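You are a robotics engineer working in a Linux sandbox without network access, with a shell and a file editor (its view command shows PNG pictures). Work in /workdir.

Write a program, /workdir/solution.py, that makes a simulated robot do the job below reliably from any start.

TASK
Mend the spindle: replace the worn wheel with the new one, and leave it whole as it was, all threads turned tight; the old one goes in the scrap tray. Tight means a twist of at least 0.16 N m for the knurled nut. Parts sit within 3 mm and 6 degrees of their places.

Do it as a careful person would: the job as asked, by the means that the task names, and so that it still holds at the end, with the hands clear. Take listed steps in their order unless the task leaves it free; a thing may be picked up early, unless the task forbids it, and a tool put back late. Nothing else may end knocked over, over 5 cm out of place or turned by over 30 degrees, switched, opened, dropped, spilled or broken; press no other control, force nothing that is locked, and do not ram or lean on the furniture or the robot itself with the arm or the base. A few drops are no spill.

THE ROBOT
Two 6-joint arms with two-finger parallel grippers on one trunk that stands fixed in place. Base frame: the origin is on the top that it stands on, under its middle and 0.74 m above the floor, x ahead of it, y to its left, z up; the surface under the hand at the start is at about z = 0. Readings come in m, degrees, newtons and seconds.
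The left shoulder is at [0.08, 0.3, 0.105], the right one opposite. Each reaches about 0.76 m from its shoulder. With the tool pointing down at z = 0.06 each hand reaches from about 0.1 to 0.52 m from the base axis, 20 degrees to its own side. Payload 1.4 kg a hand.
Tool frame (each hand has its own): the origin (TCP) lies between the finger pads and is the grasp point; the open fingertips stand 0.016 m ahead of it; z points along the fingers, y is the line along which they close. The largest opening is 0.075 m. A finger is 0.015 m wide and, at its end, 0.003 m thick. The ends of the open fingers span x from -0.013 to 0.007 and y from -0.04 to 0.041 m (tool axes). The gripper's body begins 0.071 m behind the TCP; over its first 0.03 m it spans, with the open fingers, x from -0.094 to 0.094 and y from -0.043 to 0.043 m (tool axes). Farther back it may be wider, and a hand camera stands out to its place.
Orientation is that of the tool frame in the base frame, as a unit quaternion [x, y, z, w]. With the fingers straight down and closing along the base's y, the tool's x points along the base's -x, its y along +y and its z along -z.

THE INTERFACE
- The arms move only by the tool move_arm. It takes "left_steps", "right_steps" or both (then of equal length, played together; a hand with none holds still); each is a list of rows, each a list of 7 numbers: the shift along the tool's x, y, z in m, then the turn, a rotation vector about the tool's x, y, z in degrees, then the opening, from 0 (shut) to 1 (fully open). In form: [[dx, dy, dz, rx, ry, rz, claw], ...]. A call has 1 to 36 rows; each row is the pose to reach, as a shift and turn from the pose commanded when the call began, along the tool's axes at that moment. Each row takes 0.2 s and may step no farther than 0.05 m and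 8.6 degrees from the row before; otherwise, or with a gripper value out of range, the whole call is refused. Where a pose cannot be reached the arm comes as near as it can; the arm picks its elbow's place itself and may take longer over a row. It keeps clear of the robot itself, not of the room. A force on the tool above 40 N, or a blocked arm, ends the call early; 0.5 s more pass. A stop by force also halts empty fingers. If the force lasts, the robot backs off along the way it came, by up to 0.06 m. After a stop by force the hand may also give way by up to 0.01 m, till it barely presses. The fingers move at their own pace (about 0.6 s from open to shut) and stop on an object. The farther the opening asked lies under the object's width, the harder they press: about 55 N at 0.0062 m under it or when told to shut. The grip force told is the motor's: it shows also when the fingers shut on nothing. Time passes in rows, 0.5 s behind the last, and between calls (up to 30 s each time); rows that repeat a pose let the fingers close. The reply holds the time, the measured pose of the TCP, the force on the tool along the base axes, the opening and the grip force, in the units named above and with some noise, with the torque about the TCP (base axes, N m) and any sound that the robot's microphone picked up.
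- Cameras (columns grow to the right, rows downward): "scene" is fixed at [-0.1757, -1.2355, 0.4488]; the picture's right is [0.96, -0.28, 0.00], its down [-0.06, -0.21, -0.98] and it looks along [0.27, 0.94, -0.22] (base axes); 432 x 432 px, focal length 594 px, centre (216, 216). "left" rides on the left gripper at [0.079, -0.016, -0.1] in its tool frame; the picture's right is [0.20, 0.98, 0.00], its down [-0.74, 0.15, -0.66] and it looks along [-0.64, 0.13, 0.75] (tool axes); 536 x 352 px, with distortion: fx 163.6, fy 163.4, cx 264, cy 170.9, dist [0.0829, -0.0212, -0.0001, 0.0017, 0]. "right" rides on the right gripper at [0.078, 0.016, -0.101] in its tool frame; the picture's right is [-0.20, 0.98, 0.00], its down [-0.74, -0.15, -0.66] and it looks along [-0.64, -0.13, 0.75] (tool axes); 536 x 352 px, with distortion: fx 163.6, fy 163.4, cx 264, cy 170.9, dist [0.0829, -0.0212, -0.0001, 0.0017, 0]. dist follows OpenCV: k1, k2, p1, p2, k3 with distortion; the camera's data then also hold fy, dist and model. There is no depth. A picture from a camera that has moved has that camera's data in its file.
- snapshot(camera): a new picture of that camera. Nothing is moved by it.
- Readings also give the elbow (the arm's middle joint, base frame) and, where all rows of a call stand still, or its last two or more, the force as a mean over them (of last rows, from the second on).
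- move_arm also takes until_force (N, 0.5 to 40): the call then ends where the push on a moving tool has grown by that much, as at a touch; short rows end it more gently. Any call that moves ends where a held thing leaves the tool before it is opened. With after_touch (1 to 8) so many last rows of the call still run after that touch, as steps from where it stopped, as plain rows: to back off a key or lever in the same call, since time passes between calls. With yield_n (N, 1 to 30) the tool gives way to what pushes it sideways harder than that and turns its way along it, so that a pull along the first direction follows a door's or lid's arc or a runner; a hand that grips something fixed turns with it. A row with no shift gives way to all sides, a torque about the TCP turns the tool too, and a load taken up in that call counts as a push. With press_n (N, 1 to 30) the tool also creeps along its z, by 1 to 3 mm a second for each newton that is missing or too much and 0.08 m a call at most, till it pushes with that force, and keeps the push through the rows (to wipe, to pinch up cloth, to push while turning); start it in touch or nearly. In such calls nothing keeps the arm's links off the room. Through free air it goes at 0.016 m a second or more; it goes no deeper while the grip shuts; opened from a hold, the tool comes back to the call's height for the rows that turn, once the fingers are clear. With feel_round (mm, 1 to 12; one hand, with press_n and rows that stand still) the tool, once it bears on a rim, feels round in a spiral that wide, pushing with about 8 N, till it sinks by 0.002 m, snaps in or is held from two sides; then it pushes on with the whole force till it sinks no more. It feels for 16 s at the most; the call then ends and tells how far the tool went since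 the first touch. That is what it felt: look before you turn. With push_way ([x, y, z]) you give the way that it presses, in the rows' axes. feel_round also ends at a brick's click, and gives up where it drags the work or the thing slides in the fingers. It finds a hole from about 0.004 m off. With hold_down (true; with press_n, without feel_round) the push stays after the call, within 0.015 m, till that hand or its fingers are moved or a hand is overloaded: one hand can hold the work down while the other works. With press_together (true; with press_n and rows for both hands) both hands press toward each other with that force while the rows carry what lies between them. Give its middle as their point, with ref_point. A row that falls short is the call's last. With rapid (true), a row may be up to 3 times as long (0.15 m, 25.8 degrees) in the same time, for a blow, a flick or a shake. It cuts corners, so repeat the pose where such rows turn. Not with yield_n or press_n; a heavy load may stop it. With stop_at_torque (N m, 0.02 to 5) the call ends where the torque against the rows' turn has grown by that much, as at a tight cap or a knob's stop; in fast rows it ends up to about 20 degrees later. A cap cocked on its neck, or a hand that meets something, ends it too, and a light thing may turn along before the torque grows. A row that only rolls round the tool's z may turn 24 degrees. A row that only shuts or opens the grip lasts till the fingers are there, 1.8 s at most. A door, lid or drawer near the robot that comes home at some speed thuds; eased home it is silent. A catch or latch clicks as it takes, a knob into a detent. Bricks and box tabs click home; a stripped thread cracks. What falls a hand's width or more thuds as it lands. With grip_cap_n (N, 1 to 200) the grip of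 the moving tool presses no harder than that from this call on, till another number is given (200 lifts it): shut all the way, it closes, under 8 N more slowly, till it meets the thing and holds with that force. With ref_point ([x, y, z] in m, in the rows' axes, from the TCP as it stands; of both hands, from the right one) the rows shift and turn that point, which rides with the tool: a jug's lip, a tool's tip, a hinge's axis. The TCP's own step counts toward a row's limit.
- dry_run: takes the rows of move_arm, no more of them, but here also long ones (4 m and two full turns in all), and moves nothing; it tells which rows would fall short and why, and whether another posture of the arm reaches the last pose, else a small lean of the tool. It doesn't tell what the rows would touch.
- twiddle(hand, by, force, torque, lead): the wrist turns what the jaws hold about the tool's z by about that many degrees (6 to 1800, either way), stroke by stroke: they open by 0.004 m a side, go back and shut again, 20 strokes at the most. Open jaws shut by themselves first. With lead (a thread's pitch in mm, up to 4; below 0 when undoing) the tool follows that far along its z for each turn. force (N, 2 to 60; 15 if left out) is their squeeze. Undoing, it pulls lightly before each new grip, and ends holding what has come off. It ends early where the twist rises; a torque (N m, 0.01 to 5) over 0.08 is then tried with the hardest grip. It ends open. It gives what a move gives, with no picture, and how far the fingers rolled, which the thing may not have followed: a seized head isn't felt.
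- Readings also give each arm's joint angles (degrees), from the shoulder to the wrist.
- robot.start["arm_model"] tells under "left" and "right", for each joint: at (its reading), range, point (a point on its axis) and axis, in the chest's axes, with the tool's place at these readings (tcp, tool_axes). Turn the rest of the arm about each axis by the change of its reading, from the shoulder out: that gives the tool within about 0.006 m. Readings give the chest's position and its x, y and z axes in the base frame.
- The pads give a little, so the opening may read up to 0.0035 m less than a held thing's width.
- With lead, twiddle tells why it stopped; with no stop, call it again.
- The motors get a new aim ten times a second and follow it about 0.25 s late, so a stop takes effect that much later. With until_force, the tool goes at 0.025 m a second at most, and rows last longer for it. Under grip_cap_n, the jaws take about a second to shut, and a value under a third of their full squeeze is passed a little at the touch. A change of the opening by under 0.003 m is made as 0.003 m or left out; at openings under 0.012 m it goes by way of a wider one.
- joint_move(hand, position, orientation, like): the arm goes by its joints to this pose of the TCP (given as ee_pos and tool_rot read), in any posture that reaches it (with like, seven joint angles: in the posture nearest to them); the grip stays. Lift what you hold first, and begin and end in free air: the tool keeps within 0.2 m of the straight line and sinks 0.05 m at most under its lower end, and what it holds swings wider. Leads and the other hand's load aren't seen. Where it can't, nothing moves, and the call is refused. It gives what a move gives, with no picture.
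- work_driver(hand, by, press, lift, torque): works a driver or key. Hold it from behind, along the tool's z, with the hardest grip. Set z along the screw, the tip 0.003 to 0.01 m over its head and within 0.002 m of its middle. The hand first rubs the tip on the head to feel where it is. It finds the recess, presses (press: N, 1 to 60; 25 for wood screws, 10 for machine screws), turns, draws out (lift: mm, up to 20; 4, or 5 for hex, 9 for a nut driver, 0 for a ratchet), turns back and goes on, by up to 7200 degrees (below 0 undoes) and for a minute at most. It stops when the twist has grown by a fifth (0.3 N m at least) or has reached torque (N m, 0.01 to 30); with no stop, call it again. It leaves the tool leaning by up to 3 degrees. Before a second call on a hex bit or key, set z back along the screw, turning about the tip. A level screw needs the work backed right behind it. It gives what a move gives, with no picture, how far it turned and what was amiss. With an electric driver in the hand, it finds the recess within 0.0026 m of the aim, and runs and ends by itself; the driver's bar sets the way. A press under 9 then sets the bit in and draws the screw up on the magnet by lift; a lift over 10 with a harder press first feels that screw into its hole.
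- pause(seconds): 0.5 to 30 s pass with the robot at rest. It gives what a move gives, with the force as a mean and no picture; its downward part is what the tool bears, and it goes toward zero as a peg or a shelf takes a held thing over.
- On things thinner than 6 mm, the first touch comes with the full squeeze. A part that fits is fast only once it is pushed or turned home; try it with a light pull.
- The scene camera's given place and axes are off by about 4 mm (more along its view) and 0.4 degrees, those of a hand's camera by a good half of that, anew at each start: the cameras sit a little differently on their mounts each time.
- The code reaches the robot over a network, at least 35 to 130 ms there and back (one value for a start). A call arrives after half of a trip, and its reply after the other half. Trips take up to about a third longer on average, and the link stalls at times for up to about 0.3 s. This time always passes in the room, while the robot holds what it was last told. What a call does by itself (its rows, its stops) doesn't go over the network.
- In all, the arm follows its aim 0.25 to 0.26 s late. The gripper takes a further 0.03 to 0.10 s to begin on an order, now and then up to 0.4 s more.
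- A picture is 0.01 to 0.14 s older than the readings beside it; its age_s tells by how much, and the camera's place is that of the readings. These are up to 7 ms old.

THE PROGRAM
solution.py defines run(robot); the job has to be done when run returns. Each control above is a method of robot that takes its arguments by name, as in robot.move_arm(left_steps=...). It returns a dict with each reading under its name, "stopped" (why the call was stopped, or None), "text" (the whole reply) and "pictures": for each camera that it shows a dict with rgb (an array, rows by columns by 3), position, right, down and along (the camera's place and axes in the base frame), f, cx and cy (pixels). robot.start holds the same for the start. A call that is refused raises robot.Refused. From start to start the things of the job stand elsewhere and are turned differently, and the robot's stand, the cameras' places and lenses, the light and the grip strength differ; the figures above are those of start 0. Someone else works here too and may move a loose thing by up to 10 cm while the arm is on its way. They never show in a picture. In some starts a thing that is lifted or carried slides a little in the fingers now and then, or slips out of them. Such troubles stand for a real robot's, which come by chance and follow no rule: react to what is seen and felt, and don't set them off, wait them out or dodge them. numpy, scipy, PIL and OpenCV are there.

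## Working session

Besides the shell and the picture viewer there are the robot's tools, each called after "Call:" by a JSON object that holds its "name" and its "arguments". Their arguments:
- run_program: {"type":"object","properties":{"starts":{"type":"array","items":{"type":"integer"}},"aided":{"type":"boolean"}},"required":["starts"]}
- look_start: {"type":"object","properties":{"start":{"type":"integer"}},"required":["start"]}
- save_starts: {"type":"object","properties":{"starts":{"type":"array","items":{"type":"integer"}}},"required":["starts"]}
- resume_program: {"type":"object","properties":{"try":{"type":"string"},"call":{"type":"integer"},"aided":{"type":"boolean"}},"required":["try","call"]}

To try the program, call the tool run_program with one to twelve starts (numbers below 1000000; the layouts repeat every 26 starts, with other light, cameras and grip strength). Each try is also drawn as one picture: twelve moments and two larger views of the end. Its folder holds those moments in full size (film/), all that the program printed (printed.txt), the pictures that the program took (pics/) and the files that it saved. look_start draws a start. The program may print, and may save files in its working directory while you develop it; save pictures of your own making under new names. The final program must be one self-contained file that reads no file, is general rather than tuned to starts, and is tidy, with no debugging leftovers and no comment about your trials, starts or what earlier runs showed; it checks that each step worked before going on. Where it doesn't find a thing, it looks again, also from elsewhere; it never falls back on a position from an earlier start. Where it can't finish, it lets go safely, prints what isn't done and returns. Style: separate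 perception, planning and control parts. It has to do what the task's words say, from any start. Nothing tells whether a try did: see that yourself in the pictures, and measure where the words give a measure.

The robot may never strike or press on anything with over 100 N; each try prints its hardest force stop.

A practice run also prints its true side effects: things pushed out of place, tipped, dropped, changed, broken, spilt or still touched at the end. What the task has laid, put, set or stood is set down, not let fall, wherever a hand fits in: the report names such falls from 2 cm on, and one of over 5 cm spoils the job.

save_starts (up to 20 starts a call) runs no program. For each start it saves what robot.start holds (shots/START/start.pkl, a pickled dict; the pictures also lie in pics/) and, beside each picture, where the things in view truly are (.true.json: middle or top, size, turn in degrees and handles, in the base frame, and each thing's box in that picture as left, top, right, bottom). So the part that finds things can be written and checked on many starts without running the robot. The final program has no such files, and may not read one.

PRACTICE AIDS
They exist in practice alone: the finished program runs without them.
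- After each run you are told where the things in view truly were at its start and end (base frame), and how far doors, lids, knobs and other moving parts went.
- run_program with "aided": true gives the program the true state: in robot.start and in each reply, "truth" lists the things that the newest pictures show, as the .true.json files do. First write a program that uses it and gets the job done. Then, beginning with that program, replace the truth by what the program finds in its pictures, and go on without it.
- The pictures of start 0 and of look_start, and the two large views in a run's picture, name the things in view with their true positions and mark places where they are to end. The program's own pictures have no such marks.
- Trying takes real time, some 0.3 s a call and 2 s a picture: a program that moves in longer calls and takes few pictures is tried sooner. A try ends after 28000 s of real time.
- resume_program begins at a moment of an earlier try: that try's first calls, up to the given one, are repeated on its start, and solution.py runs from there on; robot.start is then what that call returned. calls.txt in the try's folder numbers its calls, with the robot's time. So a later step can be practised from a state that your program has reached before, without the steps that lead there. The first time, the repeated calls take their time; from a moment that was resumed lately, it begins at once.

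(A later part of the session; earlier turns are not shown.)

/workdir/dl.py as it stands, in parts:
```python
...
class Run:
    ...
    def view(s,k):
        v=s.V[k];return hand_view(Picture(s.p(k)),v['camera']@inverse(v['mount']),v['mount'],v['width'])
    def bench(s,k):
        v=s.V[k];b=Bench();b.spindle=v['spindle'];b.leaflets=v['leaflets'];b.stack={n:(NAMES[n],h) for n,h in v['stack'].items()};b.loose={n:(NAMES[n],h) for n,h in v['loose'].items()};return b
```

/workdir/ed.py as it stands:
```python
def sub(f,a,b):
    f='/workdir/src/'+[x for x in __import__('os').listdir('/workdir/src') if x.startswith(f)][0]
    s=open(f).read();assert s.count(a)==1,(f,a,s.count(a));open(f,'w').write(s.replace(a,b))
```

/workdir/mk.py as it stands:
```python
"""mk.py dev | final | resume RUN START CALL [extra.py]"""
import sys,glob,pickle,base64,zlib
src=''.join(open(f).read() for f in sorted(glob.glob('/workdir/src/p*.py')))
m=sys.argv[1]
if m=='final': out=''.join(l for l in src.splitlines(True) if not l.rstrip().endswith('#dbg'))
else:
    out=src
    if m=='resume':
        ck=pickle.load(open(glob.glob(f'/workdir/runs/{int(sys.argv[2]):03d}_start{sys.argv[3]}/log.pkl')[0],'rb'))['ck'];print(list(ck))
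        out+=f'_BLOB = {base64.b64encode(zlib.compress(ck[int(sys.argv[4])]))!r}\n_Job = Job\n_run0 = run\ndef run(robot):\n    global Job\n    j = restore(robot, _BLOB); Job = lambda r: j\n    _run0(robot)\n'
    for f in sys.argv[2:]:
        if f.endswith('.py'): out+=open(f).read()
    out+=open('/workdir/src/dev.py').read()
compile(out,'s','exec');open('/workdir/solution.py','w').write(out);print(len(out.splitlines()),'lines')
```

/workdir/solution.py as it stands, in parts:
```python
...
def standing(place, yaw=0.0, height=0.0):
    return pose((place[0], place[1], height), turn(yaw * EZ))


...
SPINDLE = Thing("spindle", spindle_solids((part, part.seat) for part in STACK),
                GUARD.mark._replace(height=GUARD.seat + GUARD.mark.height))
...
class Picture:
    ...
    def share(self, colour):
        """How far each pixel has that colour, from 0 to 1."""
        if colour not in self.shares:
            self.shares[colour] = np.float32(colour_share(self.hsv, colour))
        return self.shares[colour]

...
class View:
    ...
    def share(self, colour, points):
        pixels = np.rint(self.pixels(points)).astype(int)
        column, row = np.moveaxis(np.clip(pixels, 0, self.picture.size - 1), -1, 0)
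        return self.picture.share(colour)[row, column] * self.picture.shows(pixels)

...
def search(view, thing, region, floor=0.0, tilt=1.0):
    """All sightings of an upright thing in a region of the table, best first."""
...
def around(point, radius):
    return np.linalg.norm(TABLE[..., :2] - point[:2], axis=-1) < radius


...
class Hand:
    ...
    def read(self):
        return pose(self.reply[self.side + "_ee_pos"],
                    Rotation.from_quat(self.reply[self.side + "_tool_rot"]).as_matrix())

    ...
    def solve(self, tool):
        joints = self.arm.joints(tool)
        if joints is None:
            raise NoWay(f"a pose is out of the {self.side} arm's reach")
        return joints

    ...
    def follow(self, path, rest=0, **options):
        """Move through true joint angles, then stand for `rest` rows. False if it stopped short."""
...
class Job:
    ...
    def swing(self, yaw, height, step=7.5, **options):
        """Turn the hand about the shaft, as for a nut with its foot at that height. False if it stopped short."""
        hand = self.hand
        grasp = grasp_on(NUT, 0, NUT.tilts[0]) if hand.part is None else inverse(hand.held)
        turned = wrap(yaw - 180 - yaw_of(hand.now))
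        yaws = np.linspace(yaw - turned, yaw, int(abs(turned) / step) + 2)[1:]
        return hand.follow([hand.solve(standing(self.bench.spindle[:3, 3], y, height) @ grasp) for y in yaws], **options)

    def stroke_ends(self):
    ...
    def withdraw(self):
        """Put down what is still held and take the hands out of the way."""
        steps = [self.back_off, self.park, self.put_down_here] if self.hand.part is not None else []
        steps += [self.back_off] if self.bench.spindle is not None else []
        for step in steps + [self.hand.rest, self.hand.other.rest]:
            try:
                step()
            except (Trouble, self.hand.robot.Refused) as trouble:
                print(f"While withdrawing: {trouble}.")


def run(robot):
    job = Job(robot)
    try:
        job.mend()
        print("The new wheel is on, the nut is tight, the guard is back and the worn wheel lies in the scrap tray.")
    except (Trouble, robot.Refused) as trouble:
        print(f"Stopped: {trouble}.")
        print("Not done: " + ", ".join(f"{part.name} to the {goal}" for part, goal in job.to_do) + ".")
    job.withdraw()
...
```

```bash
cd /workdir && cat src/p4_find.py
```

```text
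def mesh(*ranges):
    return np.stack(np.meshgrid(*ranges, indexing="ij"), axis=-1)


CELL = 0.01
TABLE = mesh(np.arange(-0.1, 0.6, CELL), np.arange(-0.75, 0.75, CELL), [0.0])[:, :, 0]

# A thing with its pose on the table and in the camera's frame, and how well its outline was met.
Sighting = namedtuple("Sighting", "thing place seen support count")
WEAK, FAIR, CERTAIN = 0.45, 0.58, 0.74


class View:
    """A picture with the camera's pose and the screens, (solids, pose to the camera), that hide parts of it."""

    def __init__(self, picture, camera, screens=()):
        self.picture, self.camera, self.screens = picture, camera, list(screens)

    def behind(self, things):
        """This view with further screens, given as (solids, place)."""
        return View(self.picture, self.camera,
                    self.screens + [(solids, inverse(self.camera) @ place) for solids, place in things])

    def pixels(self, points):
        return self.picture.project(apply(inverse(self.camera), points))

    def share(self, colour, points):
        pixels = np.rint(self.pixels(points)).astype(int)
        column, row = np.moveaxis(np.clip(pixels, 0, self.picture.size - 1), -1, 0)
        return self.picture.share(colour)[row, column] * self.picture.shows(pixels)

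    def shift_to_height(self, point, height):
        """How a point that was placed by a thing's size should move along its ray, given its known height.

        The size counts more if the thing is near or the ray is flat.
        """
        ray = point - self.camera[:3, 3]
        by_size = 0.1 * np.linalg.norm(ray) * ray
        return by_size * by_size[2] * (height - point[2]) / (by_size[2] ** 2 + 0.0025 ** 2)

    def sees(self, points):
        """Which points are in the picture and behind no screen."""
        local = apply(inverse(self.camera), points).reshape(-1, 3)
        open_to_view = self.picture.shows(self.picture.project(local), 1)
        for solids, seen in self.screens:
            eye, rays = inverse(seen)[:3, 3], unit(local) @ seen[:3, :3]
            for solid in solids:
                open_to_view &= solid.hit(eye, rays) > np.linalg.norm(local, axis=1)
        return open_to_view.reshape(points.shape[:-1])


def hand_view(picture, tool, mount, opening):
    return View(picture, tool @ mount, [(gripper_solids(opening), inverse(mount))])


def patches(view, mark, floor, region):
    """The spots in the region where the view shows the mark's colour in about the mark's size, best first."""
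    spots = (TABLE[region][:, None] + mesh([0, CELL / 2], [0, CELL / 2], [floor + mark.height]).reshape(-1, 3))
    spots = spots.reshape(-1, 3)
    ring = mark.radius * radial(np.arange(0, 360, 45))
    inner = view.share(mark.colour, spots[:, None] + 0.7 * ring).mean(1)
    spots, inner = spots[inner > 0.3], inner[inner > 0.3]
    score = inner - 0.7 * view.share(mark.colour, spots[:, None] + 1.6 * ring).mean(1)
    if mark.colour == "steel":
        # Steel hardly stands out from the housing or the paper, but the bore in it does.
        bore = view.share("dark", spots[:, None] + 0.004 * unit(ring)).mean(1)
        score += inner * (bore - 2 * view.share("dark", spots[:, None] + 0.7 * ring).mean(1))
    score *= view.sees(spots)
    found = []
    while len(found) < 3 and len(spots) and score.max() > 0.25:
        found.append(spots[score.argmax()])
        score[np.linalg.norm(spots - found[-1], axis=1) < 1.8 * mark.radius] = 0
    return found


def sight(view, thing, guess, shift, tilt=1.0):
    """Fit an upright thing whose place is known to about `shift`."""
    pivot, seen = thing.mark.height * EZ, inverse(view.camera) @ guess
    for scale in (1.0, 0.4):
        doubt = [scale * shift] * 3 + [tilt, tilt, 0.01 if is_round(thing) else scale * 10]
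        seen, support, count = fit_model(view.picture, thing.solids, seen, doubt, pivot, view.screens)
        if not 0.2 < support < 0.8:
            break
    mark = apply(view.camera @ seen, pivot)
    mark += view.shift_to_height(mark, guess[2, 3] + pivot[2])
    return Sighting(thing, standing(mark, yaw_of(view.camera @ seen), mark[2] - pivot[2]), seen, support, count)


def search(view, thing, region, floor=0.0, tilt=1.0):
    """All sightings of an upright thing in a region of the table, best first."""
    found = []
    for spot in patches(view, thing.mark, floor, region):
        shift = 0.003 + 0.12 * thing.mark.radius + 0.006 * tilt * np.linalg.norm(spot - view.camera[:3, 3])
        tries = [sight(view, thing, standing(spot, yaw, floor), shift, tilt) for yaw in thing.mark.yaws]
        found.append(max(tries, key=merit))
        if merit(found[-1]) > 90:
            break
    return sorted(filter(convincing, found), key=merit, reverse=True)


def sight_fallen(view, part, guess, floor):
    """Fit a part that has fallen on the floor and may be tipped in any way."""
    middle = part.height / 2 * EZ
    fit = Fit(inverse(view.camera) @ guess, 1.0, 0)
    for shift, angle in ((max(0.005, 0.15 * part.radius), 12.0), (0.002, 8.0)):
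        if fit.support > 0.3:
            doubt = [shift] * 3 + [angle, angle, 0.01 if is_round(part) else angle]
            fit = fit_model(view.picture, part.solids, fit.seen, doubt, middle, view.screens)
    place = view.camera @ fit.seen
    if is_round(part):
        place = pose(view.shift_to_height(apply(place, middle), floor + half_height(part, place))) @ place
    return Sighting(part, place, *fit)


def search_fallen(view, part, region, floor):
    """The sightings of a part that lies tipped in a region of the table."""
    def best_from(guesses):
        return max((sight_fallen(view, part, guess, floor) for guess in guesses), key=likelihood)

    size, found = part.solids[0].radius, []
    for spot in patches(view, part.mark._replace(radius=0.7 * size, height=size), floor, region):
        rough = best_from(pose(spot, turn(way * EZ) @ turn(-angle * EY)) @ pose(-part.mark.height / 2 * EZ)
                          for way, angle in product(range(0, 360, 40), (40, 85)))
        if rough.support > 0.35:
            found.append(best_from(rough.place @ standing((0, 0), yaw) for yaw in part.mark.yaws))
    return [sighting for sighting in found if convincing(sighting, CERTAIN)]


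def convincing(sighting, least=FAIR):
    return sighting.support > least and sighting.count >= (20 if is_round(sighting.thing) else 60)


def merit(sighting):
    return sighting.support ** 2 * sighting.count


def likelihood(sighting):
    """The merit, given that a part mostly lies flat, else stands on its rim, and only seldom leans on something."""
    return merit(sighting) * np.interp(lean(sighting.place), (0, 20, 75, 90, 105), (1, 0.6, 0.6, 0.85, 0.6))


def likeliest(sightings, thing):
    """The best of the sightings. From above both faces look alike, so the other face has to fit far better."""
    return max(sightings, key=lambda sighting: likelihood(sighting) * (3 if sighting.thing is thing else 1))


def around(point, radius):
    return np.linalg.norm(TABLE[..., :2] - point[:2], axis=-1) < radius


def bare_table(view):
    """The cells where the view shows the table top itself."""
    near = np.linalg.norm(TABLE - view.camera[:3, 3], axis=-1) < 2.6 * view.camera[2, 3]
    return near & (view.share("table", TABLE) > 0.5)


def covered_table(view, region):
    """The cells of a region where the view shows something other than the table top."""
    return region & binary_erosion(view.sees(TABLE), np.ones((3, 3))) & (view.share("table", TABLE) < 0.2)


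def is_gone(view, thing, place):
    """Whether the view shows the table where most of the thing's mark should be."""
    ring = apply(place, 0.7 * thing.mark.radius * radial(np.arange(0, 360, 30)) + thing.mark.height * EZ)
    near = np.linalg.norm(ring[0] - view.camera[:3, 3]) < 0.4
    return near and np.mean(view.sees(ring) * view.share("table", ring)) > (0.25 if thing is TRAY else 0.7)


def find_leaflet(views, x, y):
    """The place of a leaflet that stands about there, by the borders of its sheet; or None."""
    foot = np.outer(np.linspace(-0.95, 0.95, 16), LEAFLET_HALF * EY)
    side = np.outer(np.linspace(0.05, 0.95, 8), LEAFLET_TOP) + LEAFLET_HALF * EY
    border = np.vstack([foot, side, side * [1, -1, 1]])
    inward = np.repeat([unit(LEAFLET_TOP), -EY, EY], [16, 8, 8], axis=0)
    best, reach = np.array([x, y, 0.0]), np.array([0.18, 0.24, 28.0])
    for gap, counts in ((0.014, (29, 21, 17)), (0.008, (11, 11, 11)), (0.004, (11, 11, 11))):
        tries = best + reach * mesh(*(np.linspace(-1, 1, count) for count in counts)).reshape(-1, 3)
        inner, outer = (np.einsum("nij,kj->nki", turn(np.outer(tries[:, 2], EZ)), border + sign * gap * inward)
                        + tries[:, None] * [1, 1, 0] for sign in (1, -1))
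        met = np.max([view.share("paper", inner) * view.share("table", outer) for view in views], axis=0)
        best, reach = tries[met.sum(1).argmax()], np.array([1.5, 3, 400]) * gap
    return standing(best, best[2]) if met.sum(1).max() > 11 else None


def find_leaflets(views, spindle):
    """The leaflet behind the spindle and those of the work places beside it."""
    x, y = spindle[0, 3] + 0.2, spindle[1, 3]
    middle = find_leaflet(views, x, y)
    y = y if middle is None else middle[1, 3]
    beside = [find_leaflet(views, x, y + side * 3.1 * LEAFLET_HALF) for side in (-1, 1)]
    return [place for place in [middle] + beside if place is not None]


def find_mount(pictures, given):
    """A hand camera's pose on the tool, by the outline of the open fingers."""
    starts, ends, sides = (np.repeat(np.array(column, float), 16, axis=0) for column in zip(*FINGER_EDGES))
    points = (starts + np.tile(np.linspace(0, 1, 16), len(FINGER_EDGES))[:, None] * (ends - starts)) / 1000
    edges = Outline(points, unit(ends - starts), np.outer(sides, EY), np.full(len(sides), "dark"), np.ones(len(sides)))
    fits = [fit_outline(picture, lambda seen: edges, inverse(given), [0.003] * 3 + [0.25] * 3, given[:3, 3])
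            for picture in pictures]
    changes = [inverse(fit.seen @ given) for fit in fits if fit.support > 0.4] or [pose()]
    return given @ pose(np.median(changes, axis=0)[:3, 3], turn(np.median(list(map(turn_of, changes)), axis=0)))


def find_bearings(shots, arm, mount):
    """For the shots (picture, joint readings) that show the whole spindle: the readings and the tool's pose to it."""
    views = [hand_view(picture, arm.tool(readings), mount, FULL_OPENING) for picture, readings in shots]
    views_by_promise = sorted(views, key=lambda view: -view.picture.share(SPINDLE.mark.colour).sum())
    first = next((found[0] for view in views_by_promise
                  if (found := search(view, SPINDLE, around(np.zeros(2), 0.6), tilt=3)) and found[0].support > 0.66), None)
    sightings = [sight(view, SPINDLE, first.place, 0.01, tilt=3) for view in views if first]
    return [(readings, inverse(mount @ sighting.seen))
            for (_, readings), sighting in zip(shots, sightings) if sighting.support > 0.66 and sighting.count > 80]


def find_spindle_again(view, spindle, stack, tool):
    """The spindle's pose in the camera's frame, or None."""
    for shift, angle in ((0.003, 1.2), (0.009, 3.0)):
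        fit = fit_model(view.picture, spindle_solids(stack), inverse(view.camera) @ spindle, [shift] * 3 + [angle] * 3,
                        apply(inverse(spindle), tool[:3, 3]), view.screens)
        note("    spindle", round(fit.support, 2), fit.count)  #dbg
        if fit.support > 0.5 and fit.count > 45:
            return fit.seen
    return None


def find_in_hand(view, part, mount, held):
    """The pose in the tool's frame of a part that may have slid or swung in the fingers, or None."""
    def fit_from(start, shift, angle):
        doubt = [shift] * 3 + [angle] * 3 if part is GUARD else [shift, shift / 3, shift, angle / 3, angle, 0.01]
        return fit_model(view.picture, part.solids, start, doubt, pivot, view.screens)

    guess, pivot, axis = inverse(mount) @ held, apply(inverse(held), PAD), held[1, :3]
    # The tilt of a small part hardly shows, so it is kept unless the part has clearly swung.
    give, lead = (1.0, 1.1) if part.radius > 0.02 else (0.1, 1.8)
    best = fit_from(guess, 0.001, give)
    kept = best  #dbg
    distance, angle = apart(guess, best.seen)
    if best.support < 0.75 or distance > 0.002:
        slid = fit_from(fit_from(guess, 0.005, give).seen, 0.002, give)
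        best = slid if merit(slid) > 1.1 * merit(best) else best
    if best.support < 0.66 or angle > 2:
        starts = [guess @ motion(0, swing * axis, pivot) for swing in (0, -12, 12, -24, 24)]
        swung = max((fit_from(fit_from(start, 0.005, 5.0).seen, 0.002, 3.0) for start in starts), key=merit)
        best = swung if merit(swung) > lead * merit(best) else best
    note("    in hand", [(round(f.support, 2), f.count) for f in (kept, best)[:1 + (best is not kept)]])  #dbg
    return mount @ best.seen if best.support > 0.5 else None


def find_on_spindle(view, part, spindle, heights):
    """The pose in the spindle's frame of a part that sits on it at about one of the heights, or None."""
    view = view.behind([(HOUSING[3:5], spindle)])
    fits = [fit_model(view.picture, part.solids, inverse(view.camera) @ raised(spindle, height),
                      [0.0003, 0.0003, 0.003, 1.0, 1.0, 2.0], screens=view.screens) for height in heights]
    best = max(fits, key=merit)
    place = inverse(spindle) @ view.camera @ best.seen
    note("    on spindle", part.name, round(best.support, 2), best.count, fmt(place), tru(part.name))  #dbg
    return place if best.support > 0.4 and np.linalg.norm(place[:2, 3]) < 0.003 else None
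```

```bash
cd /workdir && python3 - <<'E'
from ed import sub
sub('p4','''    views_by_promise = sorted(views, key=lambda view: -view.picture.share(SPINDLE.mark.colour).sum())
    first = next((found[0] for view in views_by_promise
                  if (found := search(view, SPINDLE, around(np.zeros(2), 0.6), tilt=3)) and found[0].support > 0.66), None)
''','''    by_promise = sorted(views, key=lambda view: -view.picture.share(SPINDLE.mark.colour).sum())
    searches = (search(view, SPINDLE, around(np.zeros(2), 0.6), tilt=3) for view in by_promise)
    first = next((found[0] for found in searches if found and found[0].support > 0.66), None)
''')
sub('p8','''        return hand.follow([hand.solve(standing(self.bench.spindle[:3, 3], y, height) @ grasp) for y in yaws], **options)
''','''        path = [hand.solve(standing(self.bench.spindle[:3, 3], passed, height) @ grasp) for passed in yaws]
        return hand.follow(path, **options)
''')
sub('p8','''    except (Trouble, robot.Refused) as trouble:
        print(f"Stopped''','''    except Exception as trouble:
        print(f"Stopped''')
sub('p8','''            except (Trouble, self.hand.robot.Refused) as trouble:
''','''            except Exception as trouble:
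''')
E
python3 mk.py final; awk 'length>120{print FILENAME":"FNR": "length}' solution.py; python3 -m pyflakes solution.py 2>&1 | head; python3 -m pycodestyle --max-line-length=120 solution.py 2>&1 | head -3
cat > lint.py <<'E'
import ast,collections,re
s=open('solution.py').read();t=ast.parse(s)
words=collections.Counter(re.findall(r'[A-Za-z_]\w*',s))
defs=set()
for n in ast.walk(t):
    if isinstance(n,(ast.FunctionDef,ast.ClassDef)): defs.add(n.name)
    elif isinstance(n,ast.Name) and isinstance(n.ctx,ast.Store): defs.add(n.id)
    elif isinstance(n,ast.Attribute) and isinstance(n.ctx,ast.Store): defs.add(n.attr)
    elif isinstance(n,ast.alias): defs.add(n.asname or n.name)
loads={n.id for n in ast.walk(t) if isinstance(n,ast.Name) and isinstance(n.ctx,ast.Load)}|{n.attr for n in ast.walk(t) if isinstance(n,ast.Attribute) and isinstance(n.ctx,ast.Load)}
print('never loaded',defs-loads)
for f in ast.walk(t):
    if isinstance(f,ast.FunctionDef):
        st={n.id for n in ast.walk(f) if isinstance(n,ast.Name) and isinstance(n.ctx,ast.Store)}|{a.arg for a in f.args.args}
        ld={n.id for n in ast.walk(f) if isinstance(n,ast.Name) and isinstance(n.ctx,ast.Load)}
        if st-ld-{'_','self'}: print(f.name,st-ld-{'_','self'})
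import builtins
alld=defs|{a.arg for n in ast.walk(t) if isinstance(n,ast.arguments) for a in n.args+n.kwonlyargs+[x for x in (n.vararg,n.kwarg) if x]}|set(dir(builtins))|{n.name for n in ast.walk(t) if isinstance(n,ast.ExceptHandler)}
print('undefined',{n.id for n in ast.walk(t) if isinstance(n,ast.Name)}-alld)
E
python3 lint.py; grep -nE "note|dbg|tru\(" solution.py
```

```text
2048 lines
python3.13: No module named pyflakes
python3.13: No module named pycodestyle
never loaded {'_', 'run'}
edges {'eye'}
undefined set()
1646:        """Take a picture; note how the held part sits, and which loose things have been moved."""
```

```bash
cd /workdir && python3 mk.py dev
```

```text
2136 lines
```

Call:
{"name": "run_program", "arguments": {"starts": [100,101,102,103,104,105,106,107,108,109,110,111]}}

```text
start 100: the program ran to its end; ended at 642 s after 152 calls; force stops 0; side effects: none; picture: runs/035_start100/film.png
truly, at the start (base frame, m): new wheel middle [0.183, -0.359, 0.016], turned -45.0 degrees; wheel flange middle [0.2, -0.17, 0.113], turned -90.0 degrees; wheel guard middle [0.2, -0.17, 0.117], turned -90.0 degrees; worn wheel middle [0.2, -0.17, 0.09], turned -90.0 degrees; scrap top [0.183, 0.056, 0.004], turned -91.0 degrees; leaflet middle [0.446, -0.204, 0.133], turned -90.0 degrees; lid knob middle [0.15, 0.42, 0.01], turned -90.0 degrees; scrap tray middle [0.183, 0.056, 0.015], turned -91.0 degrees; tumbler lid middle [0.22, 0.565, 0.011], turned -90.0 degrees
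truly, at the end (base frame, m): new wheel middle [0.183, -0.359, 0.016], turned -45.0 degrees; wheel guard middle [0.183, -0.17, 0.121], turned -90.0 degrees; worn wheel middle [0.2, -0.17, 0.09], turned -90.0 degrees; scrap top [0.183, 0.056, 0.004], turned -91.0 degrees; lid knob middle [0.15, 0.42, 0.01], turned -90.0 degrees; tumbler lid middle [0.22, 0.565, 0.011], turned -90.0 degrees; guide pillar middle [0.099, -0.695, 0.053], turned -90.0 degrees; guide pillar middle [0.051, -0.695, 0.053], turned -90.0 degrees; leaflet middle [0.446, -0.204, 0.133], turned -90.0 degrees; punch middle [0.099, -0.74, 0.034], turned -90.0 degrees; die bush middle [0.18, -0.75, 0.011], turned -90.0 degrees; die spring middle [0.245, -0.765, 0.015], turned -90.0 degrees; punch middle [0.051, -0.74, 0.034], turned -90.0 degrees; white tool block middle [0.075, -0.77, 0.013], turned -90.0 degrees; scrap tray middle [0.183, 0.056, 0.015], turned -91.0 degrees
Trouble: the guard slipped out of the fingers.
Trouble: the guard does not lie as it did.
Trouble: the guard does not lie as it did.
Trouble: the guard does not lie as it did.
Trouble: the guard does not lie as it did.
Trouble: the guard does not lie as it did.
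Trouble: the guard does not lie as it did.
Trouble: the guard does not lie as it did.
Trouble: the guard does not lie as it did.
Trouble: the guard does not lie as it did.
Trouble: the guard does not lie as it did.
Trouble: the guard does not lie as it did.
Stopped: the guard could not be brought to the table.
Not done: guard to the table, nut to the table, flange to the table, worn wheel to the tray, new wheel to the spindle, flange to the spindle, nut to the spindle, guard to the spindle.

start 101: the program ran to its end; ended at 757 s after 431 calls; force stops 0; side effects: none; picture: runs/035_start101/film.png
truly, at the start (base frame, m): new wheel middle [0.229, -0.405, 0.016], turned 53.0 degrees; wheel flange middle [0.2, -0.17, 0.113], turned -90.0 degrees; wheel guard middle [0.2, -0.17, 0.117], turned -90.0 degrees; worn wheel middle [0.2, -0.17, 0.09], turned -90.0 degrees; scrap top [0.152, 0.047, 0.004], turned -89.0 degrees; leaflet middle [0.419, -0.083, 0.133], turned -92.0 degrees; tumbler lid middle [0.22, 0.565, 0.011], turned -90.0 degrees; scrap tray middle [0.152, 0.047, 0.015], turned -89.0 degrees
truly, at the end (base frame, m): new wheel middle [0.2, -0.17, 0.09], turned 123.0 degrees; wheel flange middle [0.2, -0.17, 0.113], turned -90.0 degrees; wheel guard middle [0.2, -0.17, 0.117], turned -90.0 degrees; worn wheel middle [0.15, 0.049, 0.02], turned -55.0 degrees; scrap top [0.152, 0.047, 0.004], turned -89.0 degrees; guide pillar middle [0.099, -0.695, 0.053], turned -90.0 degrees; guide pillar middle [0.051, -0.695, 0.053], turned -90.0 degrees; die bush middle [0.18, -0.75, 0.011], turned -90.0 degrees; punch middle [0.051, -0.74, 0.034], turned -90.0 degrees; die spring middle [0.245, -0.765, 0.015], turned -90.0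 degrees; white tool block middle [0.075, -0.77, 0.013], turned -90.0 degrees; leaflet middle [0.419, -0.083, 0.133], turned -92.0 degrees
The new wheel is on, the nut is tight, the guard is back and the worn wheel lies in the scrap tray.

start 102: the program ran to its end; ended at 744 s after 428 calls; force stops 0; side effects: none; picture: runs/035_start102/film.png
truly, at the start (base frame, m): new wheel middle [0.177, -0.456, 0.016], turned -6.0 degrees; wheel flange middle [0.2, -0.17, 0.113], turned -90.0 degrees; wheel guard middle [0.2, -0.17, 0.117], turned -90.0 degrees; knurled nut middle [0.2, -0.17, 0.127], turned -90.0 degrees; worn wheel middle [0.2, -0.17, 0.09], turned -90.0 degrees; scrap top [0.342, 0.087, 0.004], turned -66.0 degrees; leaflet middle [0.464, -0.268, 0.133], turned -93.0 degrees; scrap tray middle [0.342, 0.087, 0.015], turned -66.0 degrees; lid knob middle [0.15, 0.42, 0.01], turned -90.0 degrees; tumbler lid middle [0.22, 0.565, 0.011], turned -90.0 degrees; spring board middle [0.035, 0.525, 0.01], turned -90.0 degrees
truly, at the end (base frame, m): new wheel middle [0.2, -0.17, 0.09], turned 103.0 degrees; wheel flange middle [0.2, -0.17, 0.113], turned -89.0 degrees; wheel guard middle [0.2, -0.17, 0.117], turned -90.0 degrees; knurled nut middle [0.2, -0.17, 0.127], turned -42.0 degrees; worn wheel middle [0.345, 0.089, 0.02], turned -80.0 degrees; scrap top [0.342, 0.087, 0.004], turned -66.0 degrees; lid knob middle [0.15, 0.42, 0.01], turned -90.0 degrees; tumbler lid middle [0.22, 0.565, 0.011], turned -90.0 degrees; spring board middle [0.035, 0.525, 0.01], turned -90.0 degrees; guide pillar middle [0.099, -0.695, 0.053], turned -90.0 degrees; guide pillar middle [0.051, -0.695, 0.053], turned -90.0 degrees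; leaflet middle [0.464, -0.268, 0.133], turned -93.0 degrees; die bush middle [0.18, -0.75, 0.011], turned -90.0 degrees; punch middle [0.051, -0.74, 0.034], turned -90.0 degrees; die spring middle [0.245, -0.765, 0.015], turned -90.0 degrees; white tool block middle [0.075, -0.77, 0.013], turned -90.0 degrees
Trouble: the tray does not lie as it did.
The new wheel is on, the nut is tight, the guard is back and the worn wheel lies in the scrap tray.

start 103: the program ran to its end; ended at 775 s after 426 calls; force stops 0; side effects: none; picture: runs/035_start103/film.png
truly, at the start (base frame, m): new wheel middle [0.107, 0.071, 0.016], turned -124.0 degrees; wheel flange middle [0.2, 0.08, 0.113], turned -90.0 degrees; wheel guard middle [0.2, 0.08, 0.117], turned -90.0 degrees; worn wheel middle [0.2, 0.08, 0.09], turned -90.0 degrees; scrap top [0.332, 0.31, 0.004], turned -101.0 degrees; scrap tray middle [0.332, 0.31, 0.015], turned -101.0 degrees; leaflet middle [0.491, -0.033, 0.133], turned -91.0 degrees; die spring middle [0.245, -0.515, 0.015], turned -90.0 degrees; die bush middle [0.18, -0.5, 0.011], turned -90.0 degrees; guide pillar middle [0.099, -0.445, 0.053], turned -90.0 degrees; punch middle [0.099, -0.49, 0.034], turned -90.0 degrees; guide pillar middle [0.051, -0.445, 0.053], turned -90.0 degrees; punch middle [0.051, -0.49, 0.034], turned -90.0 degrees; white tool block middle [0.075, -0.52, 0.013], turned -90.0 degrees
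truly, at the end (base frame, m): new wheel middle [0.2, 0.08, 0.09], turned -54.0 degrees; wheel flange middle [0.2, 0.08, 0.113], turned -90.0 degrees; wheel guard middle [0.2, 0.08, 0.117], turned -90.0 degrees; worn wheel middle [0.332, 0.311, 0.02], turned -30.0 degrees; scrap top [0.332, 0.31, 0.004], turned -101.0 degrees; guide pillar middle [0.099, -0.445, 0.053], turned -90.0 degrees; punch middle [0.099, -0.49, 0.034], turned -90.0 degrees; die bush middle [0.18, -0.5, 0.011], turned -90.0 degrees; die spring middle [0.245, -0.515, 0.015], turned -90.0 degrees; guide pillar middle [0.051, -0.445, 0.053], turned -90.0 degrees; punch middle [0.051, -0.49, 0.034], turned -90.0 degrees; white tool block middle [0.075, -0.52, 0.013], turned -90.0 degrees; scrap tray middle [0.332, 0.31, 0.015], turned -101.0 degrees; lid knob middle [0.15, 0.67, 0.01], turned -90.0 degrees; bowl nut middle [0.035, 0.67, 0.014], turned -90.0 degrees; thick washer middle [0.035, 0.735, 0.017], turned -90.0 degrees
Trouble: the guard does not lie as it did.
Trouble: the guard does not lie as it did.
The new wheel is on, the nut is tight, the guard is back and the worn wheel lies in the scrap tray.

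start 104: the program ran to its end; ended at 733 s after 424 calls; force stops 0; side effects: none; picture: runs/035_start104/film.png
truly, at the start (base frame, m): new wheel middle [0.228, -0.289, 0.016], turned 14.0 degrees; wheel flange middle [0.2, -0.17, 0.113], turned -90.0 degrees; wheel guard middle [0.2, -0.17, 0.117], turned -90.0 degrees; knurled nut middle [0.2, -0.17, 0.127], turned -90.0 degrees; worn wheel middle [0.2, -0.17, 0.09], turned -90.0 degrees; scrap top [0.136, 0.083, 0.004], turned -90.0 degrees; leaflet middle [0.391, -0.245, 0.133], turned -85.0 degrees; lid knob middle [0.15, 0.42, 0.01], turned -90.0 degrees; tumbler lid middle [0.22, 0.565, 0.011], turned -90.0 degrees; scrap tray middle [0.136, 0.083, 0.015], turned -90.0 degrees; guide pillar middle [0.099, -0.695, 0.053], turned -90.0 degrees; guide pillar middle [0.051, -0.695, 0.053], turned -90.0 degrees; die spring middle [0.245, -0.765, 0.015], turned -90.0 degrees
truly, at the end (base frame, m): new wheel middle [0.2, -0.17, 0.09], turned -6.0 degrees; wheel flange middle [0.2, -0.17, 0.113], turned -92.0 degrees; wheel guard middle [0.2, -0.17, 0.117], turned -90.0 degrees; knurled nut middle [0.2, -0.17, 0.127], turned -29.0 degrees; worn wheel middle [0.135, 0.087, 0.02], turned -82.0 degrees; scrap top [0.136, 0.083, 0.004], turned -90.0 degrees; lid knob middle [0.15, 0.42, 0.01], turned -90.0 degrees; leaflet middle [0.391, -0.245, 0.133], turned -85.0 degrees; guide pillar middle [0.099, -0.695, 0.053], turned -90.0 degrees; guide pillar middle [0.051, -0.695, 0.053], turned -90.0 degrees; die bush middle [0.18, -0.75, 0.011], turned -90.0 degrees; punch middle [0.051, -0.74, 0.034], turned -90.0 degrees; die spring middle [0.245, -0.765, 0.015], turned -90.0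 degrees; scrap tray middle [0.136, 0.083, 0.015], turned -90.0 degrees; white tool block middle [0.075, -0.77, 0.013], turned -90.0 degrees
The new wheel is on, the nut is tight, the guard is back and the worn wheel lies in the scrap tray.

start 105: the program ran to its end; ended at 750 s after 423 calls; force stops 0; side effects: none; picture: runs/035_start105/film.png
truly, at the start (base frame, m): new wheel middle [0.294, -0.287, 0.016], turned -103.0 degrees; wheel flange middle [0.2, -0.07, 0.113], turned -90.0 degrees; wheel guard middle [0.2, -0.07, 0.117], turned -90.0 degrees; worn wheel middle [0.2, -0.07, 0.09], turned -90.0 degrees; scrap top [0.197, 0.185, 0.004], turned -101.0 degrees; scrap tray middle [0.197, 0.185, 0.015], turned -101.0 degrees; leaflet middle [0.419, -0.002, 0.133], turned -90.0 degrees; tumbler lid middle [0.22, 0.665, 0.011], turned -90.0 degrees; bowl nut middle [0.035, 0.52, 0.014], turned -90.0 degrees
truly, at the end (base frame, m): wheel flange middle [0.2, -0.07, 0.113], turned -95.0 degrees; wheel guard middle [0.2, -0.07, 0.117], turned -90.0 degrees; worn wheel middle [0.193, 0.165, 0.02], turned -80.0 degrees; guide pillar middle [0.099, -0.595, 0.053], turned -90.0 degrees; bowl nut middle [0.035, 0.52, 0.014], turned -90.0 degrees; guide pillar middle [0.051, -0.595, 0.053], turned -90.0 degrees; thick washer middle [0.035, 0.585, 0.017], turned -90.0 degrees; die bush middle [0.18, -0.65, 0.011], turned -90.0 degrees; tumbler lid middle [0.22, 0.665, 0.011], turned -90.0 degrees; punch middle [0.051, -0.64, 0.034], turned -90.0 degrees; die spring middle [0.245, -0.665, 0.015], turned -90.0 degrees; coil spring middle [0.035, 0.63, 0.027], turned -90.0 degrees; spring board middle [0.035, 0.625, 0.01],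 turned -90.0 degrees; scrap tray middle [0.197, 0.185, 0.015], turned -101.0 degrees; white tool block middle [0.075, -0.67, 0.013], turned -90.0 degrees
The new wheel is on, the nut is tight, the guard is back and the worn wheel lies in the scrap tray.

start 106: the program ran to its end; ended at 749 s after 422 calls; force stops 0; side effects: none; picture: runs/035_start106/film.png
truly, at the start (base frame, m): new wheel middle [0.166, -0.238, 0.016], turned 6.0 degrees; wheel guard middle [0.2, -0.07, 0.117], turned -90.0 degrees; worn wheel middle [0.2, -0.07, 0.09], turned -90.0 degrees; scrap top [0.185, 0.134, 0.004], turned -78.0 degrees; scrap tray middle [0.185, 0.134, 0.015], turned -78.0 degrees; leaflet middle [0.474, -0.009, 0.133], turned -91.0 degrees; lid knob middle [0.15, 0.52, 0.01], turned -90.0 degrees; die spring middle [0.245, -0.665, 0.015], turned -90.0 degrees; tumbler lid middle [0.22, 0.665, 0.011], turned -90.0 degrees; bowl nut middle [0.035, 0.52, 0.014], turned -90.0 degrees
truly, at the end (base frame, m): new wheel middle [0.2, -0.07, 0.09], turned 76.0 degrees; wheel flange middle [0.2, -0.07, 0.113], turned -89.0 degrees; wheel guard middle [0.2, -0.07, 0.117], turned -90.0 degrees; worn wheel middle [0.187, 0.136, 0.02], turned -80.0 degrees; lid knob middle [0.15, 0.52, 0.01], turned -90.0 degrees; guide pillar middle [0.099, -0.595, 0.053], turned -90.0 degrees; guide pillar middle [0.051, -0.595, 0.053], turned -90.0 degrees; bowl nut middle [0.035, 0.52, 0.014], turned -90.0 degrees; punch middle [0.099, -0.64, 0.034], turned -90.0 degrees; thick washer middle [0.035, 0.585, 0.017], turned -90.0 degrees; die bush middle [0.18, -0.65, 0.011], turned -90.0 degrees; tumbler lid middle [0.22, 0.665, 0.011], turned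 -90.0 degrees; punch middle [0.051, -0.64, 0.034], turned -90.0 degrees; die spring middle [0.245, -0.665, 0.015], turned -90.0 degrees; coil spring middle [0.035, 0.63, 0.027], turned -90.0 degrees; spring board middle [0.035, 0.625, 0.01], turned -90.0 degrees
Trouble: the guard does not lie as it did.
The new wheel is on, the nut is tight, the guard is back and the worn wheel lies in the scrap tray.

start 107: the program ran to its end; ended at 735 s after 427 calls; force stops 0; side effects: none; picture: runs/035_start107/film.png
truly, at the start (base frame, m): new wheel middle [0.234, -0.323, 0.016], turned 156.0 degrees; wheel guard middle [0.2, -0.17, 0.117], turned -90.0 degrees; worn wheel middle [0.2, -0.17, 0.09], turned -90.0 degrees; scrap top [0.122, 0.056, 0.004], turned -92.0 degrees; leaflet middle [0.487, -0.186, 0.133], turned -101.0 degrees; lid knob middle [0.15, 0.42, 0.01], turned -90.0 degrees; tumbler lid middle [0.22, 0.565, 0.011], turned -90.0 degrees; scrap tray middle [0.122, 0.056, 0.015], turned -92.0 degrees; bowl nut middle [0.035, 0.42, 0.014], turned -90.0 degrees; thick washer middle [0.035, 0.485, 0.017], turned -90.0 degrees; coil spring middle [0.035, 0.53, 0.027], turned -90.0 degrees; spring board middle [0.035, 0.525, 0.01], turned -90.0 degrees
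truly, at the end (base frame, m): new wheel middle [0.2, -0.17, 0.09], turned 166.0 degrees; wheel guard middle [0.2, -0.17, 0.117], turned -90.0 degrees; worn wheel middle [0.122, 0.062, 0.02], turned -60.0 degrees; scrap top [0.122, 0.056, 0.004], turned -92.0 degrees; lid knob middle [0.15, 0.42, 0.01], turned -90.0 degrees; tumbler lid middle [0.22, 0.565, 0.011], turned -90.0 degrees; bowl nut middle [0.035, 0.42, 0.014], turned -90.0 degrees; thick washer middle [0.035, 0.485, 0.017], turned -90.0 degrees; coil spring middle [0.035, 0.53, 0.027], turned -90.0 degrees; spring board middle [0.035, 0.525, 0.01], turned -90.0 degrees; guide pillar middle [0.099, -0.695, 0.053], turned -90.0 degrees; guide pillar middle [0.051, -0.695, 0.053], turned -90.0 degrees; punch middle [0.051, -0.74, 0.034], turned -90.0 degrees; die bush middle [0.18, -0.75, 0.011], turned -90.0 degrees; die spring middle [0.245, -0.765, 0.015], turned -90.0 degrees; white tool block middle [0.075, -0.77, 0.013], turned -90.0 degrees
The new wheel is on, the nut is tight, the guard is back and the worn wheel lies in the scrap tray.

start 108: the program ran to its end; ended at 719 s after 422 calls; force stops 0; side effects: none; picture: runs/035_start108/film.png
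truly, at the start (base frame, m): new wheel middle [0.258, -0.197, 0.016], turned 102.0 degrees; wheel guard middle [0.2, -0.07, 0.117], turned -90.0 degrees; worn wheel middle [0.2, -0.07, 0.09], turned -90.0 degrees; scrap top [0.123, 0.105, 0.004], turned -83.0 degrees; leaflet middle [0.494, -0.047, 0.133], turned -99.0 degrees; scrap tray middle [0.123, 0.105, 0.015], turned -83.0 degrees; die spring middle [0.245, -0.665, 0.015], turned -90.0 degrees; guide pillar middle [0.051, -0.595, 0.053], turned -90.0 degrees; tumbler lid middle [0.22, 0.665, 0.011], turned -90.0 degrees
truly, at the end (base frame, m): new wheel middle [0.2, -0.07, 0.09], turned 82.0 degrees; wheel flange middle [0.2, -0.07, 0.113], turned -90.0 degrees; wheel guard middle [0.2, -0.07, 0.117], turned -90.0 degrees; worn wheel middle [0.123, 0.107, 0.02], turned -60.0 degrees; guide pillar middle [0.099, -0.595, 0.053], turned -90.0 degrees; guide pillar middle [0.051, -0.595, 0.053], turned -90.0 degrees; die bush middle [0.18, -0.65, 0.011], turned -90.0 degrees; punch middle [0.051, -0.64, 0.034], turned -90.0 degrees; tumbler lid middle [0.22, 0.665, 0.011], turned -90.0 degrees; die spring middle [0.245, -0.665, 0.015], turned -90.0 degrees; white tool block middle [0.075, -0.67, 0.013], turned -90.0 degrees; scrap tray middle [0.123, 0.105, 0.015], turned -83.0 degrees
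The new wheel is on, the nut is tight, the guard is back and the worn wheel lies in the scrap tray.

start 109: the program ran to its end; ended at 718 s after 413 calls; force stops 0; side effects: none; picture: runs/035_start109/film.png
truly, at the start (base frame, m): new wheel middle [0.192, -0.216, 0.016], turned 87.0 degrees; wheel flange middle [0.2, -0.07, 0.113], turned -90.0 degrees; wheel guard middle [0.2, -0.07, 0.117], turned -90.0 degrees; worn wheel middle [0.2, -0.07, 0.09], turned -90.0 degrees; scrap top [0.193, 0.19, 0.004], turned -79.0 degrees; leaflet middle [0.415, -0.074, 0.133], turned -89.0 degrees; scrap tray middle [0.193, 0.19, 0.015], turned -79.0 degrees; die spring middle [0.245, -0.665, 0.015], turned -90.0 degrees; die bush middle [0.18, -0.65, 0.011], turned -90.0 degrees; guide pillar middle [0.051, -0.595, 0.053], turned -90.0 degrees; punch middle [0.051, -0.64, 0.034], turned -90.0 degrees
truly, at the end (base frame, m): new wheel middle [0.2, -0.07, 0.09], turned 147.0 degrees; wheel flange middle [0.2, -0.07, 0.113], turned -91.0 degrees; wheel guard middle [0.2, -0.07, 0.117], turned -90.0 degrees; worn wheel middle [0.194, 0.192, 0.02], turned -70.0 degrees; guide pillar middle [0.099, -0.595, 0.053], turned -90.0 degrees; guide pillar middle [0.051, -0.595, 0.053], turned -90.0 degrees; punch middle [0.099, -0.64, 0.034], turned -90.0 degrees; die bush middle [0.18, -0.65, 0.011], turned -90.0 degrees; die spring middle [0.245, -0.665, 0.015], turned -90.0 degrees; punch middle [0.051, -0.64, 0.034], turned -90.0 degrees; scrap tray middle [0.193, 0.19, 0.015], turned -79.0 degrees; white tool block middle [0.075, -0.67, 0.013], turned -90.0 degrees; leaflet middle [0.415, -0.074, 0.133], turned -89.0 degrees
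The new wheel is on, the nut is tight, the guard is back and the worn wheel lies in the scrap tray.

start 110: the program ran to its end; ended at 777 s after 454 calls; force stops 0; side effects: none; picture: runs/035_start110/film.png
truly, at the start (base frame, m): new wheel middle [0.026, -0.131, 0.016], turned -56.0 degrees; wheel flange middle [0.2, 0.03, 0.113], turned -90.0 degrees; wheel guard middle [0.2, 0.03, 0.117], turned -90.0 degrees; worn wheel middle [0.2, 0.03, 0.09], turned -90.0 degrees; scrap top [0.241, 0.243, 0.004], turned -49.0 degrees; scrap tray middle [0.241, 0.243, 0.015], turned -49.0 degrees; leaflet middle [0.487, -0.104, 0.133], turned -98.0 degrees; guide pillar middle [0.099, -0.495, 0.053], turned -90.0 degrees; die spring middle [0.245, -0.565, 0.015], turned -90.0 degrees; die bush middle [0.18, -0.55, 0.011], turned -90.0 degrees; punch middle [0.099, -0.54, 0.034], turned -90.0 degrees; guide pillar middle [0.051, -0.495, 0.053], turned -90.0 degrees; punch middle [0.051, -0.54, 0.034], turned -90.0 degrees; white tool block middle [0.075, -0.57, 0.013], turned -90.0 degrees
truly, at the end (base frame, m): new wheel middle [0.2, 0.03, 0.09], turned -67.0 degrees; wheel flange middle [0.2, 0.03, 0.113], turned -90.0 degrees; wheel guard middle [0.2, 0.03, 0.117], turned -89.0 degrees; worn wheel middle [0.24, 0.245, 0.02], turned -31.0 degrees; scrap top [0.241, 0.243, 0.004], turned -49.0 degrees; guide pillar middle [0.099, -0.495, 0.053], turned -90.0 degrees; punch middle [0.099, -0.54, 0.034], turned -90.0 degrees; guide pillar middle [0.051, -0.495, 0.053], turned -90.0 degrees; die bush middle [0.18, -0.55, 0.011], turned -90.0 degrees; die spring middle [0.245, -0.565, 0.015], turned -90.0 degrees; punch middle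 [0.051, -0.54, 0.034], turned -90.0 degrees; white tool block middle [0.075, -0.57, 0.013], turned -90.0 degrees; scrap tray middle [0.241, 0.243, 0.015], turned -49.0 degrees; leaflet middle [0.487, -0.104, 0.133], turned -98.0 degrees
Trouble: the guard slipped out of the fingers.
The new wheel is on, the nut is tight, the guard is back and the worn wheel lies in the scrap tray.

start 111: the program ran to its end; ended at 743 s after 425 calls; force stops 0; side effects: none; picture: runs/035_start111/film.png
truly, at the start (base frame, m): new wheel middle [0.168, -0.435, 0.016], turned -25.0 degrees; wheel flange middle [0.2, -0.17, 0.113], turned -90.0 degrees; wheel guard middle [0.2, -0.17, 0.117], turned -90.0 degrees; worn wheel middle [0.2, -0.17, 0.09], turned -90.0 degrees; scrap top [0.215, 0.075, 0.004], turned -51.0 degrees; leaflet middle [0.459, -0.083, 0.133], turned -93.0 degrees; scrap tray middle [0.215, 0.075, 0.015], turned -51.0 degrees; tumbler lid middle [0.22, 0.565, 0.011], turned -90.0 degrees
truly, at the end (base frame, m): new wheel middle [0.2, -0.17, 0.09], turned 95.0 degrees; wheel flange middle [0.2, -0.17, 0.113], turned -90.0 degrees; wheel guard middle [0.2, -0.17, 0.117], turned -90.0 degrees; worn wheel middle [0.217, 0.079, 0.02], turned -70.0 degrees; scrap top [0.215, 0.075, 0.004], turned -51.0 degrees; guide pillar middle [0.099, -0.695, 0.053], turned -90.0 degrees; guide pillar middle [0.051, -0.695, 0.053], turned -90.0 degrees; die bush middle [0.18, -0.75, 0.011], turned -90.0 degrees; punch middle [0.051, -0.74, 0.034], turned -90.0 degrees; die spring middle [0.245, -0.765, 0.015], turned -90.0 degrees; white tool block middle [0.075, -0.77, 0.013], turned -90.0 degrees; scrap tray middle [0.215, 0.075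, 0.015], turned -51.0 degrees
The new wheel is on, the nut is tight, the guard is back and the worn wheel lies in the scrap tray.
```

```bash
cd /workdir && grep -vE "route" runs/035_start100/notes.txt | cut -c1-250 | sed -n 8,60p; cat f11.py
```

```text
[24 38s] STEP guard table
[28 58s]     spindle 0.72 236
[28 58s]   fix [-1.2  0.1 -0.9] [-0.6  0.1  0.5]
[31 61s]     spindle 0.68 284
[31 61s]   fix [ 0.4 -0.7 -0.3] [ 0.2 -0.2  0.1]
[35 66s] EXTRA ['stopped in row 8 (right hand): the held thing left the tool; the commanded pose is now the measured one']
[35 66s] STOP right stopped in row 8 (right hand): the held thing left the tool; the commanded pose is now the measured one 0.0304 0.1
[36 67s]   resync (9.999999999998899e-05, 0.0) 0.0
[36 67s] TROUBLE the guard slipped out of the fingers
[37 68s] STEP guard table
[38 68s]     spindle 0.53 42
[38 68s]     spindle 0.53 42
[39 68s]     spindle 0.53 42
[39 68s]     spindle 0.51 41
[41 70s]   find guard [('[ 199.3 -173.7   71.7] z[-19.8  -0.1] yaw 0.5', 0.84, 191, '')] 
[45 99s]   look at guard [ 191.4 -174.5   80.1] z[-20.    1.2] yaw 0.5 [(0.82, 51)] 
[45 99s]   find guard [] 
[45 99s] TROUBLE the guard does not lie as it did
[45 99s] STEP guard table
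[46 99s]     spindle 0.0 0
[46 99s]     spindle 0.0 0
[47 99s]     spindle 0.0 0
[47 99s]     spindle 0.0 0
[50 110s]   find guard [] 
[52 127s]   find guard [] 
[54 144s]   find guard [('[ 200.  -171.5   72. ] z[-20.2  -0.4] yaw -0.3', 0.81, 180, '')] 
[58 175s]   look at guard [ 194.4 -176.7   79.3] z[-20.    0.7] yaw -0.3 [(0.75, 40)] 
[58 175s]   find guard [] 
[58 175s] TROUBLE the guard does not lie as it did
[58 175s] STEP guard table
[59 175s]     spindle 0.0 0
[59 175s]     spindle 0.0 0
[60 175s]     spindle 0.0 0
[60 175s]     spindle 0.0 0
[63 187s]   find guard [('[ 198.5 -173.    71.9] z[-19.7  -0.2] yaw 0.7', 0.87, 201, '')] 
[67 216s]   look at guard [ 191.7 -174.4   80.3] z[-20.    0.9] yaw 0.8 [(0.83, 53)] 
[67 216s]   find guard [] 
[67 216s] TROUBLE the guard does not lie as it did
[67 216s] STEP guard table
[68 216s]     spindle 0.0 0
[68 216s]     spindle 0.0 0
[69 216s]     spindle 0.0 0
[69 216s]     spindle 0.0 0
[72 228s]   find guard [('[ 198.1 -173.1   71.5] z[-19.5  -0.2] yaw 1.0', 0.82, 191, '')] 
[76 257s]   look at guard [ 191.9 -174.8   80.3] z[-20.    1.1] yaw 1.0 [(0.84, 57)] 
[76 257s]   find guard [] 
[76 257s] TROUBLE the guard does not lie as it did
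[76 257s] STEP guard table
[77 257s]     spindle 0.0 0
[77 257s]     spindle 0.0 0
[78 257s]     spindle 0.0 0
[78 257s]     spindle 0.0 0
[81 269s]   find guard [] 
from dl import *
n,s=int(sys.argv[1]),int(sys.argv[2]);R=Run(n,s);ims=[]
for k in map(int,sys.argv[3:]):
    im=big(R.p(k),1).copy();cv2.putText(im,str(k),(5,20),0,.7,(0,255,255),2);ims.append(im)
while len(ims)%3: ims.append(ims[0]*0)
cv2.imwrite('v/a.png',np.vstack([np.hstack(ims[i:i+3]) for i in range(0,len(ims),3)]))
```

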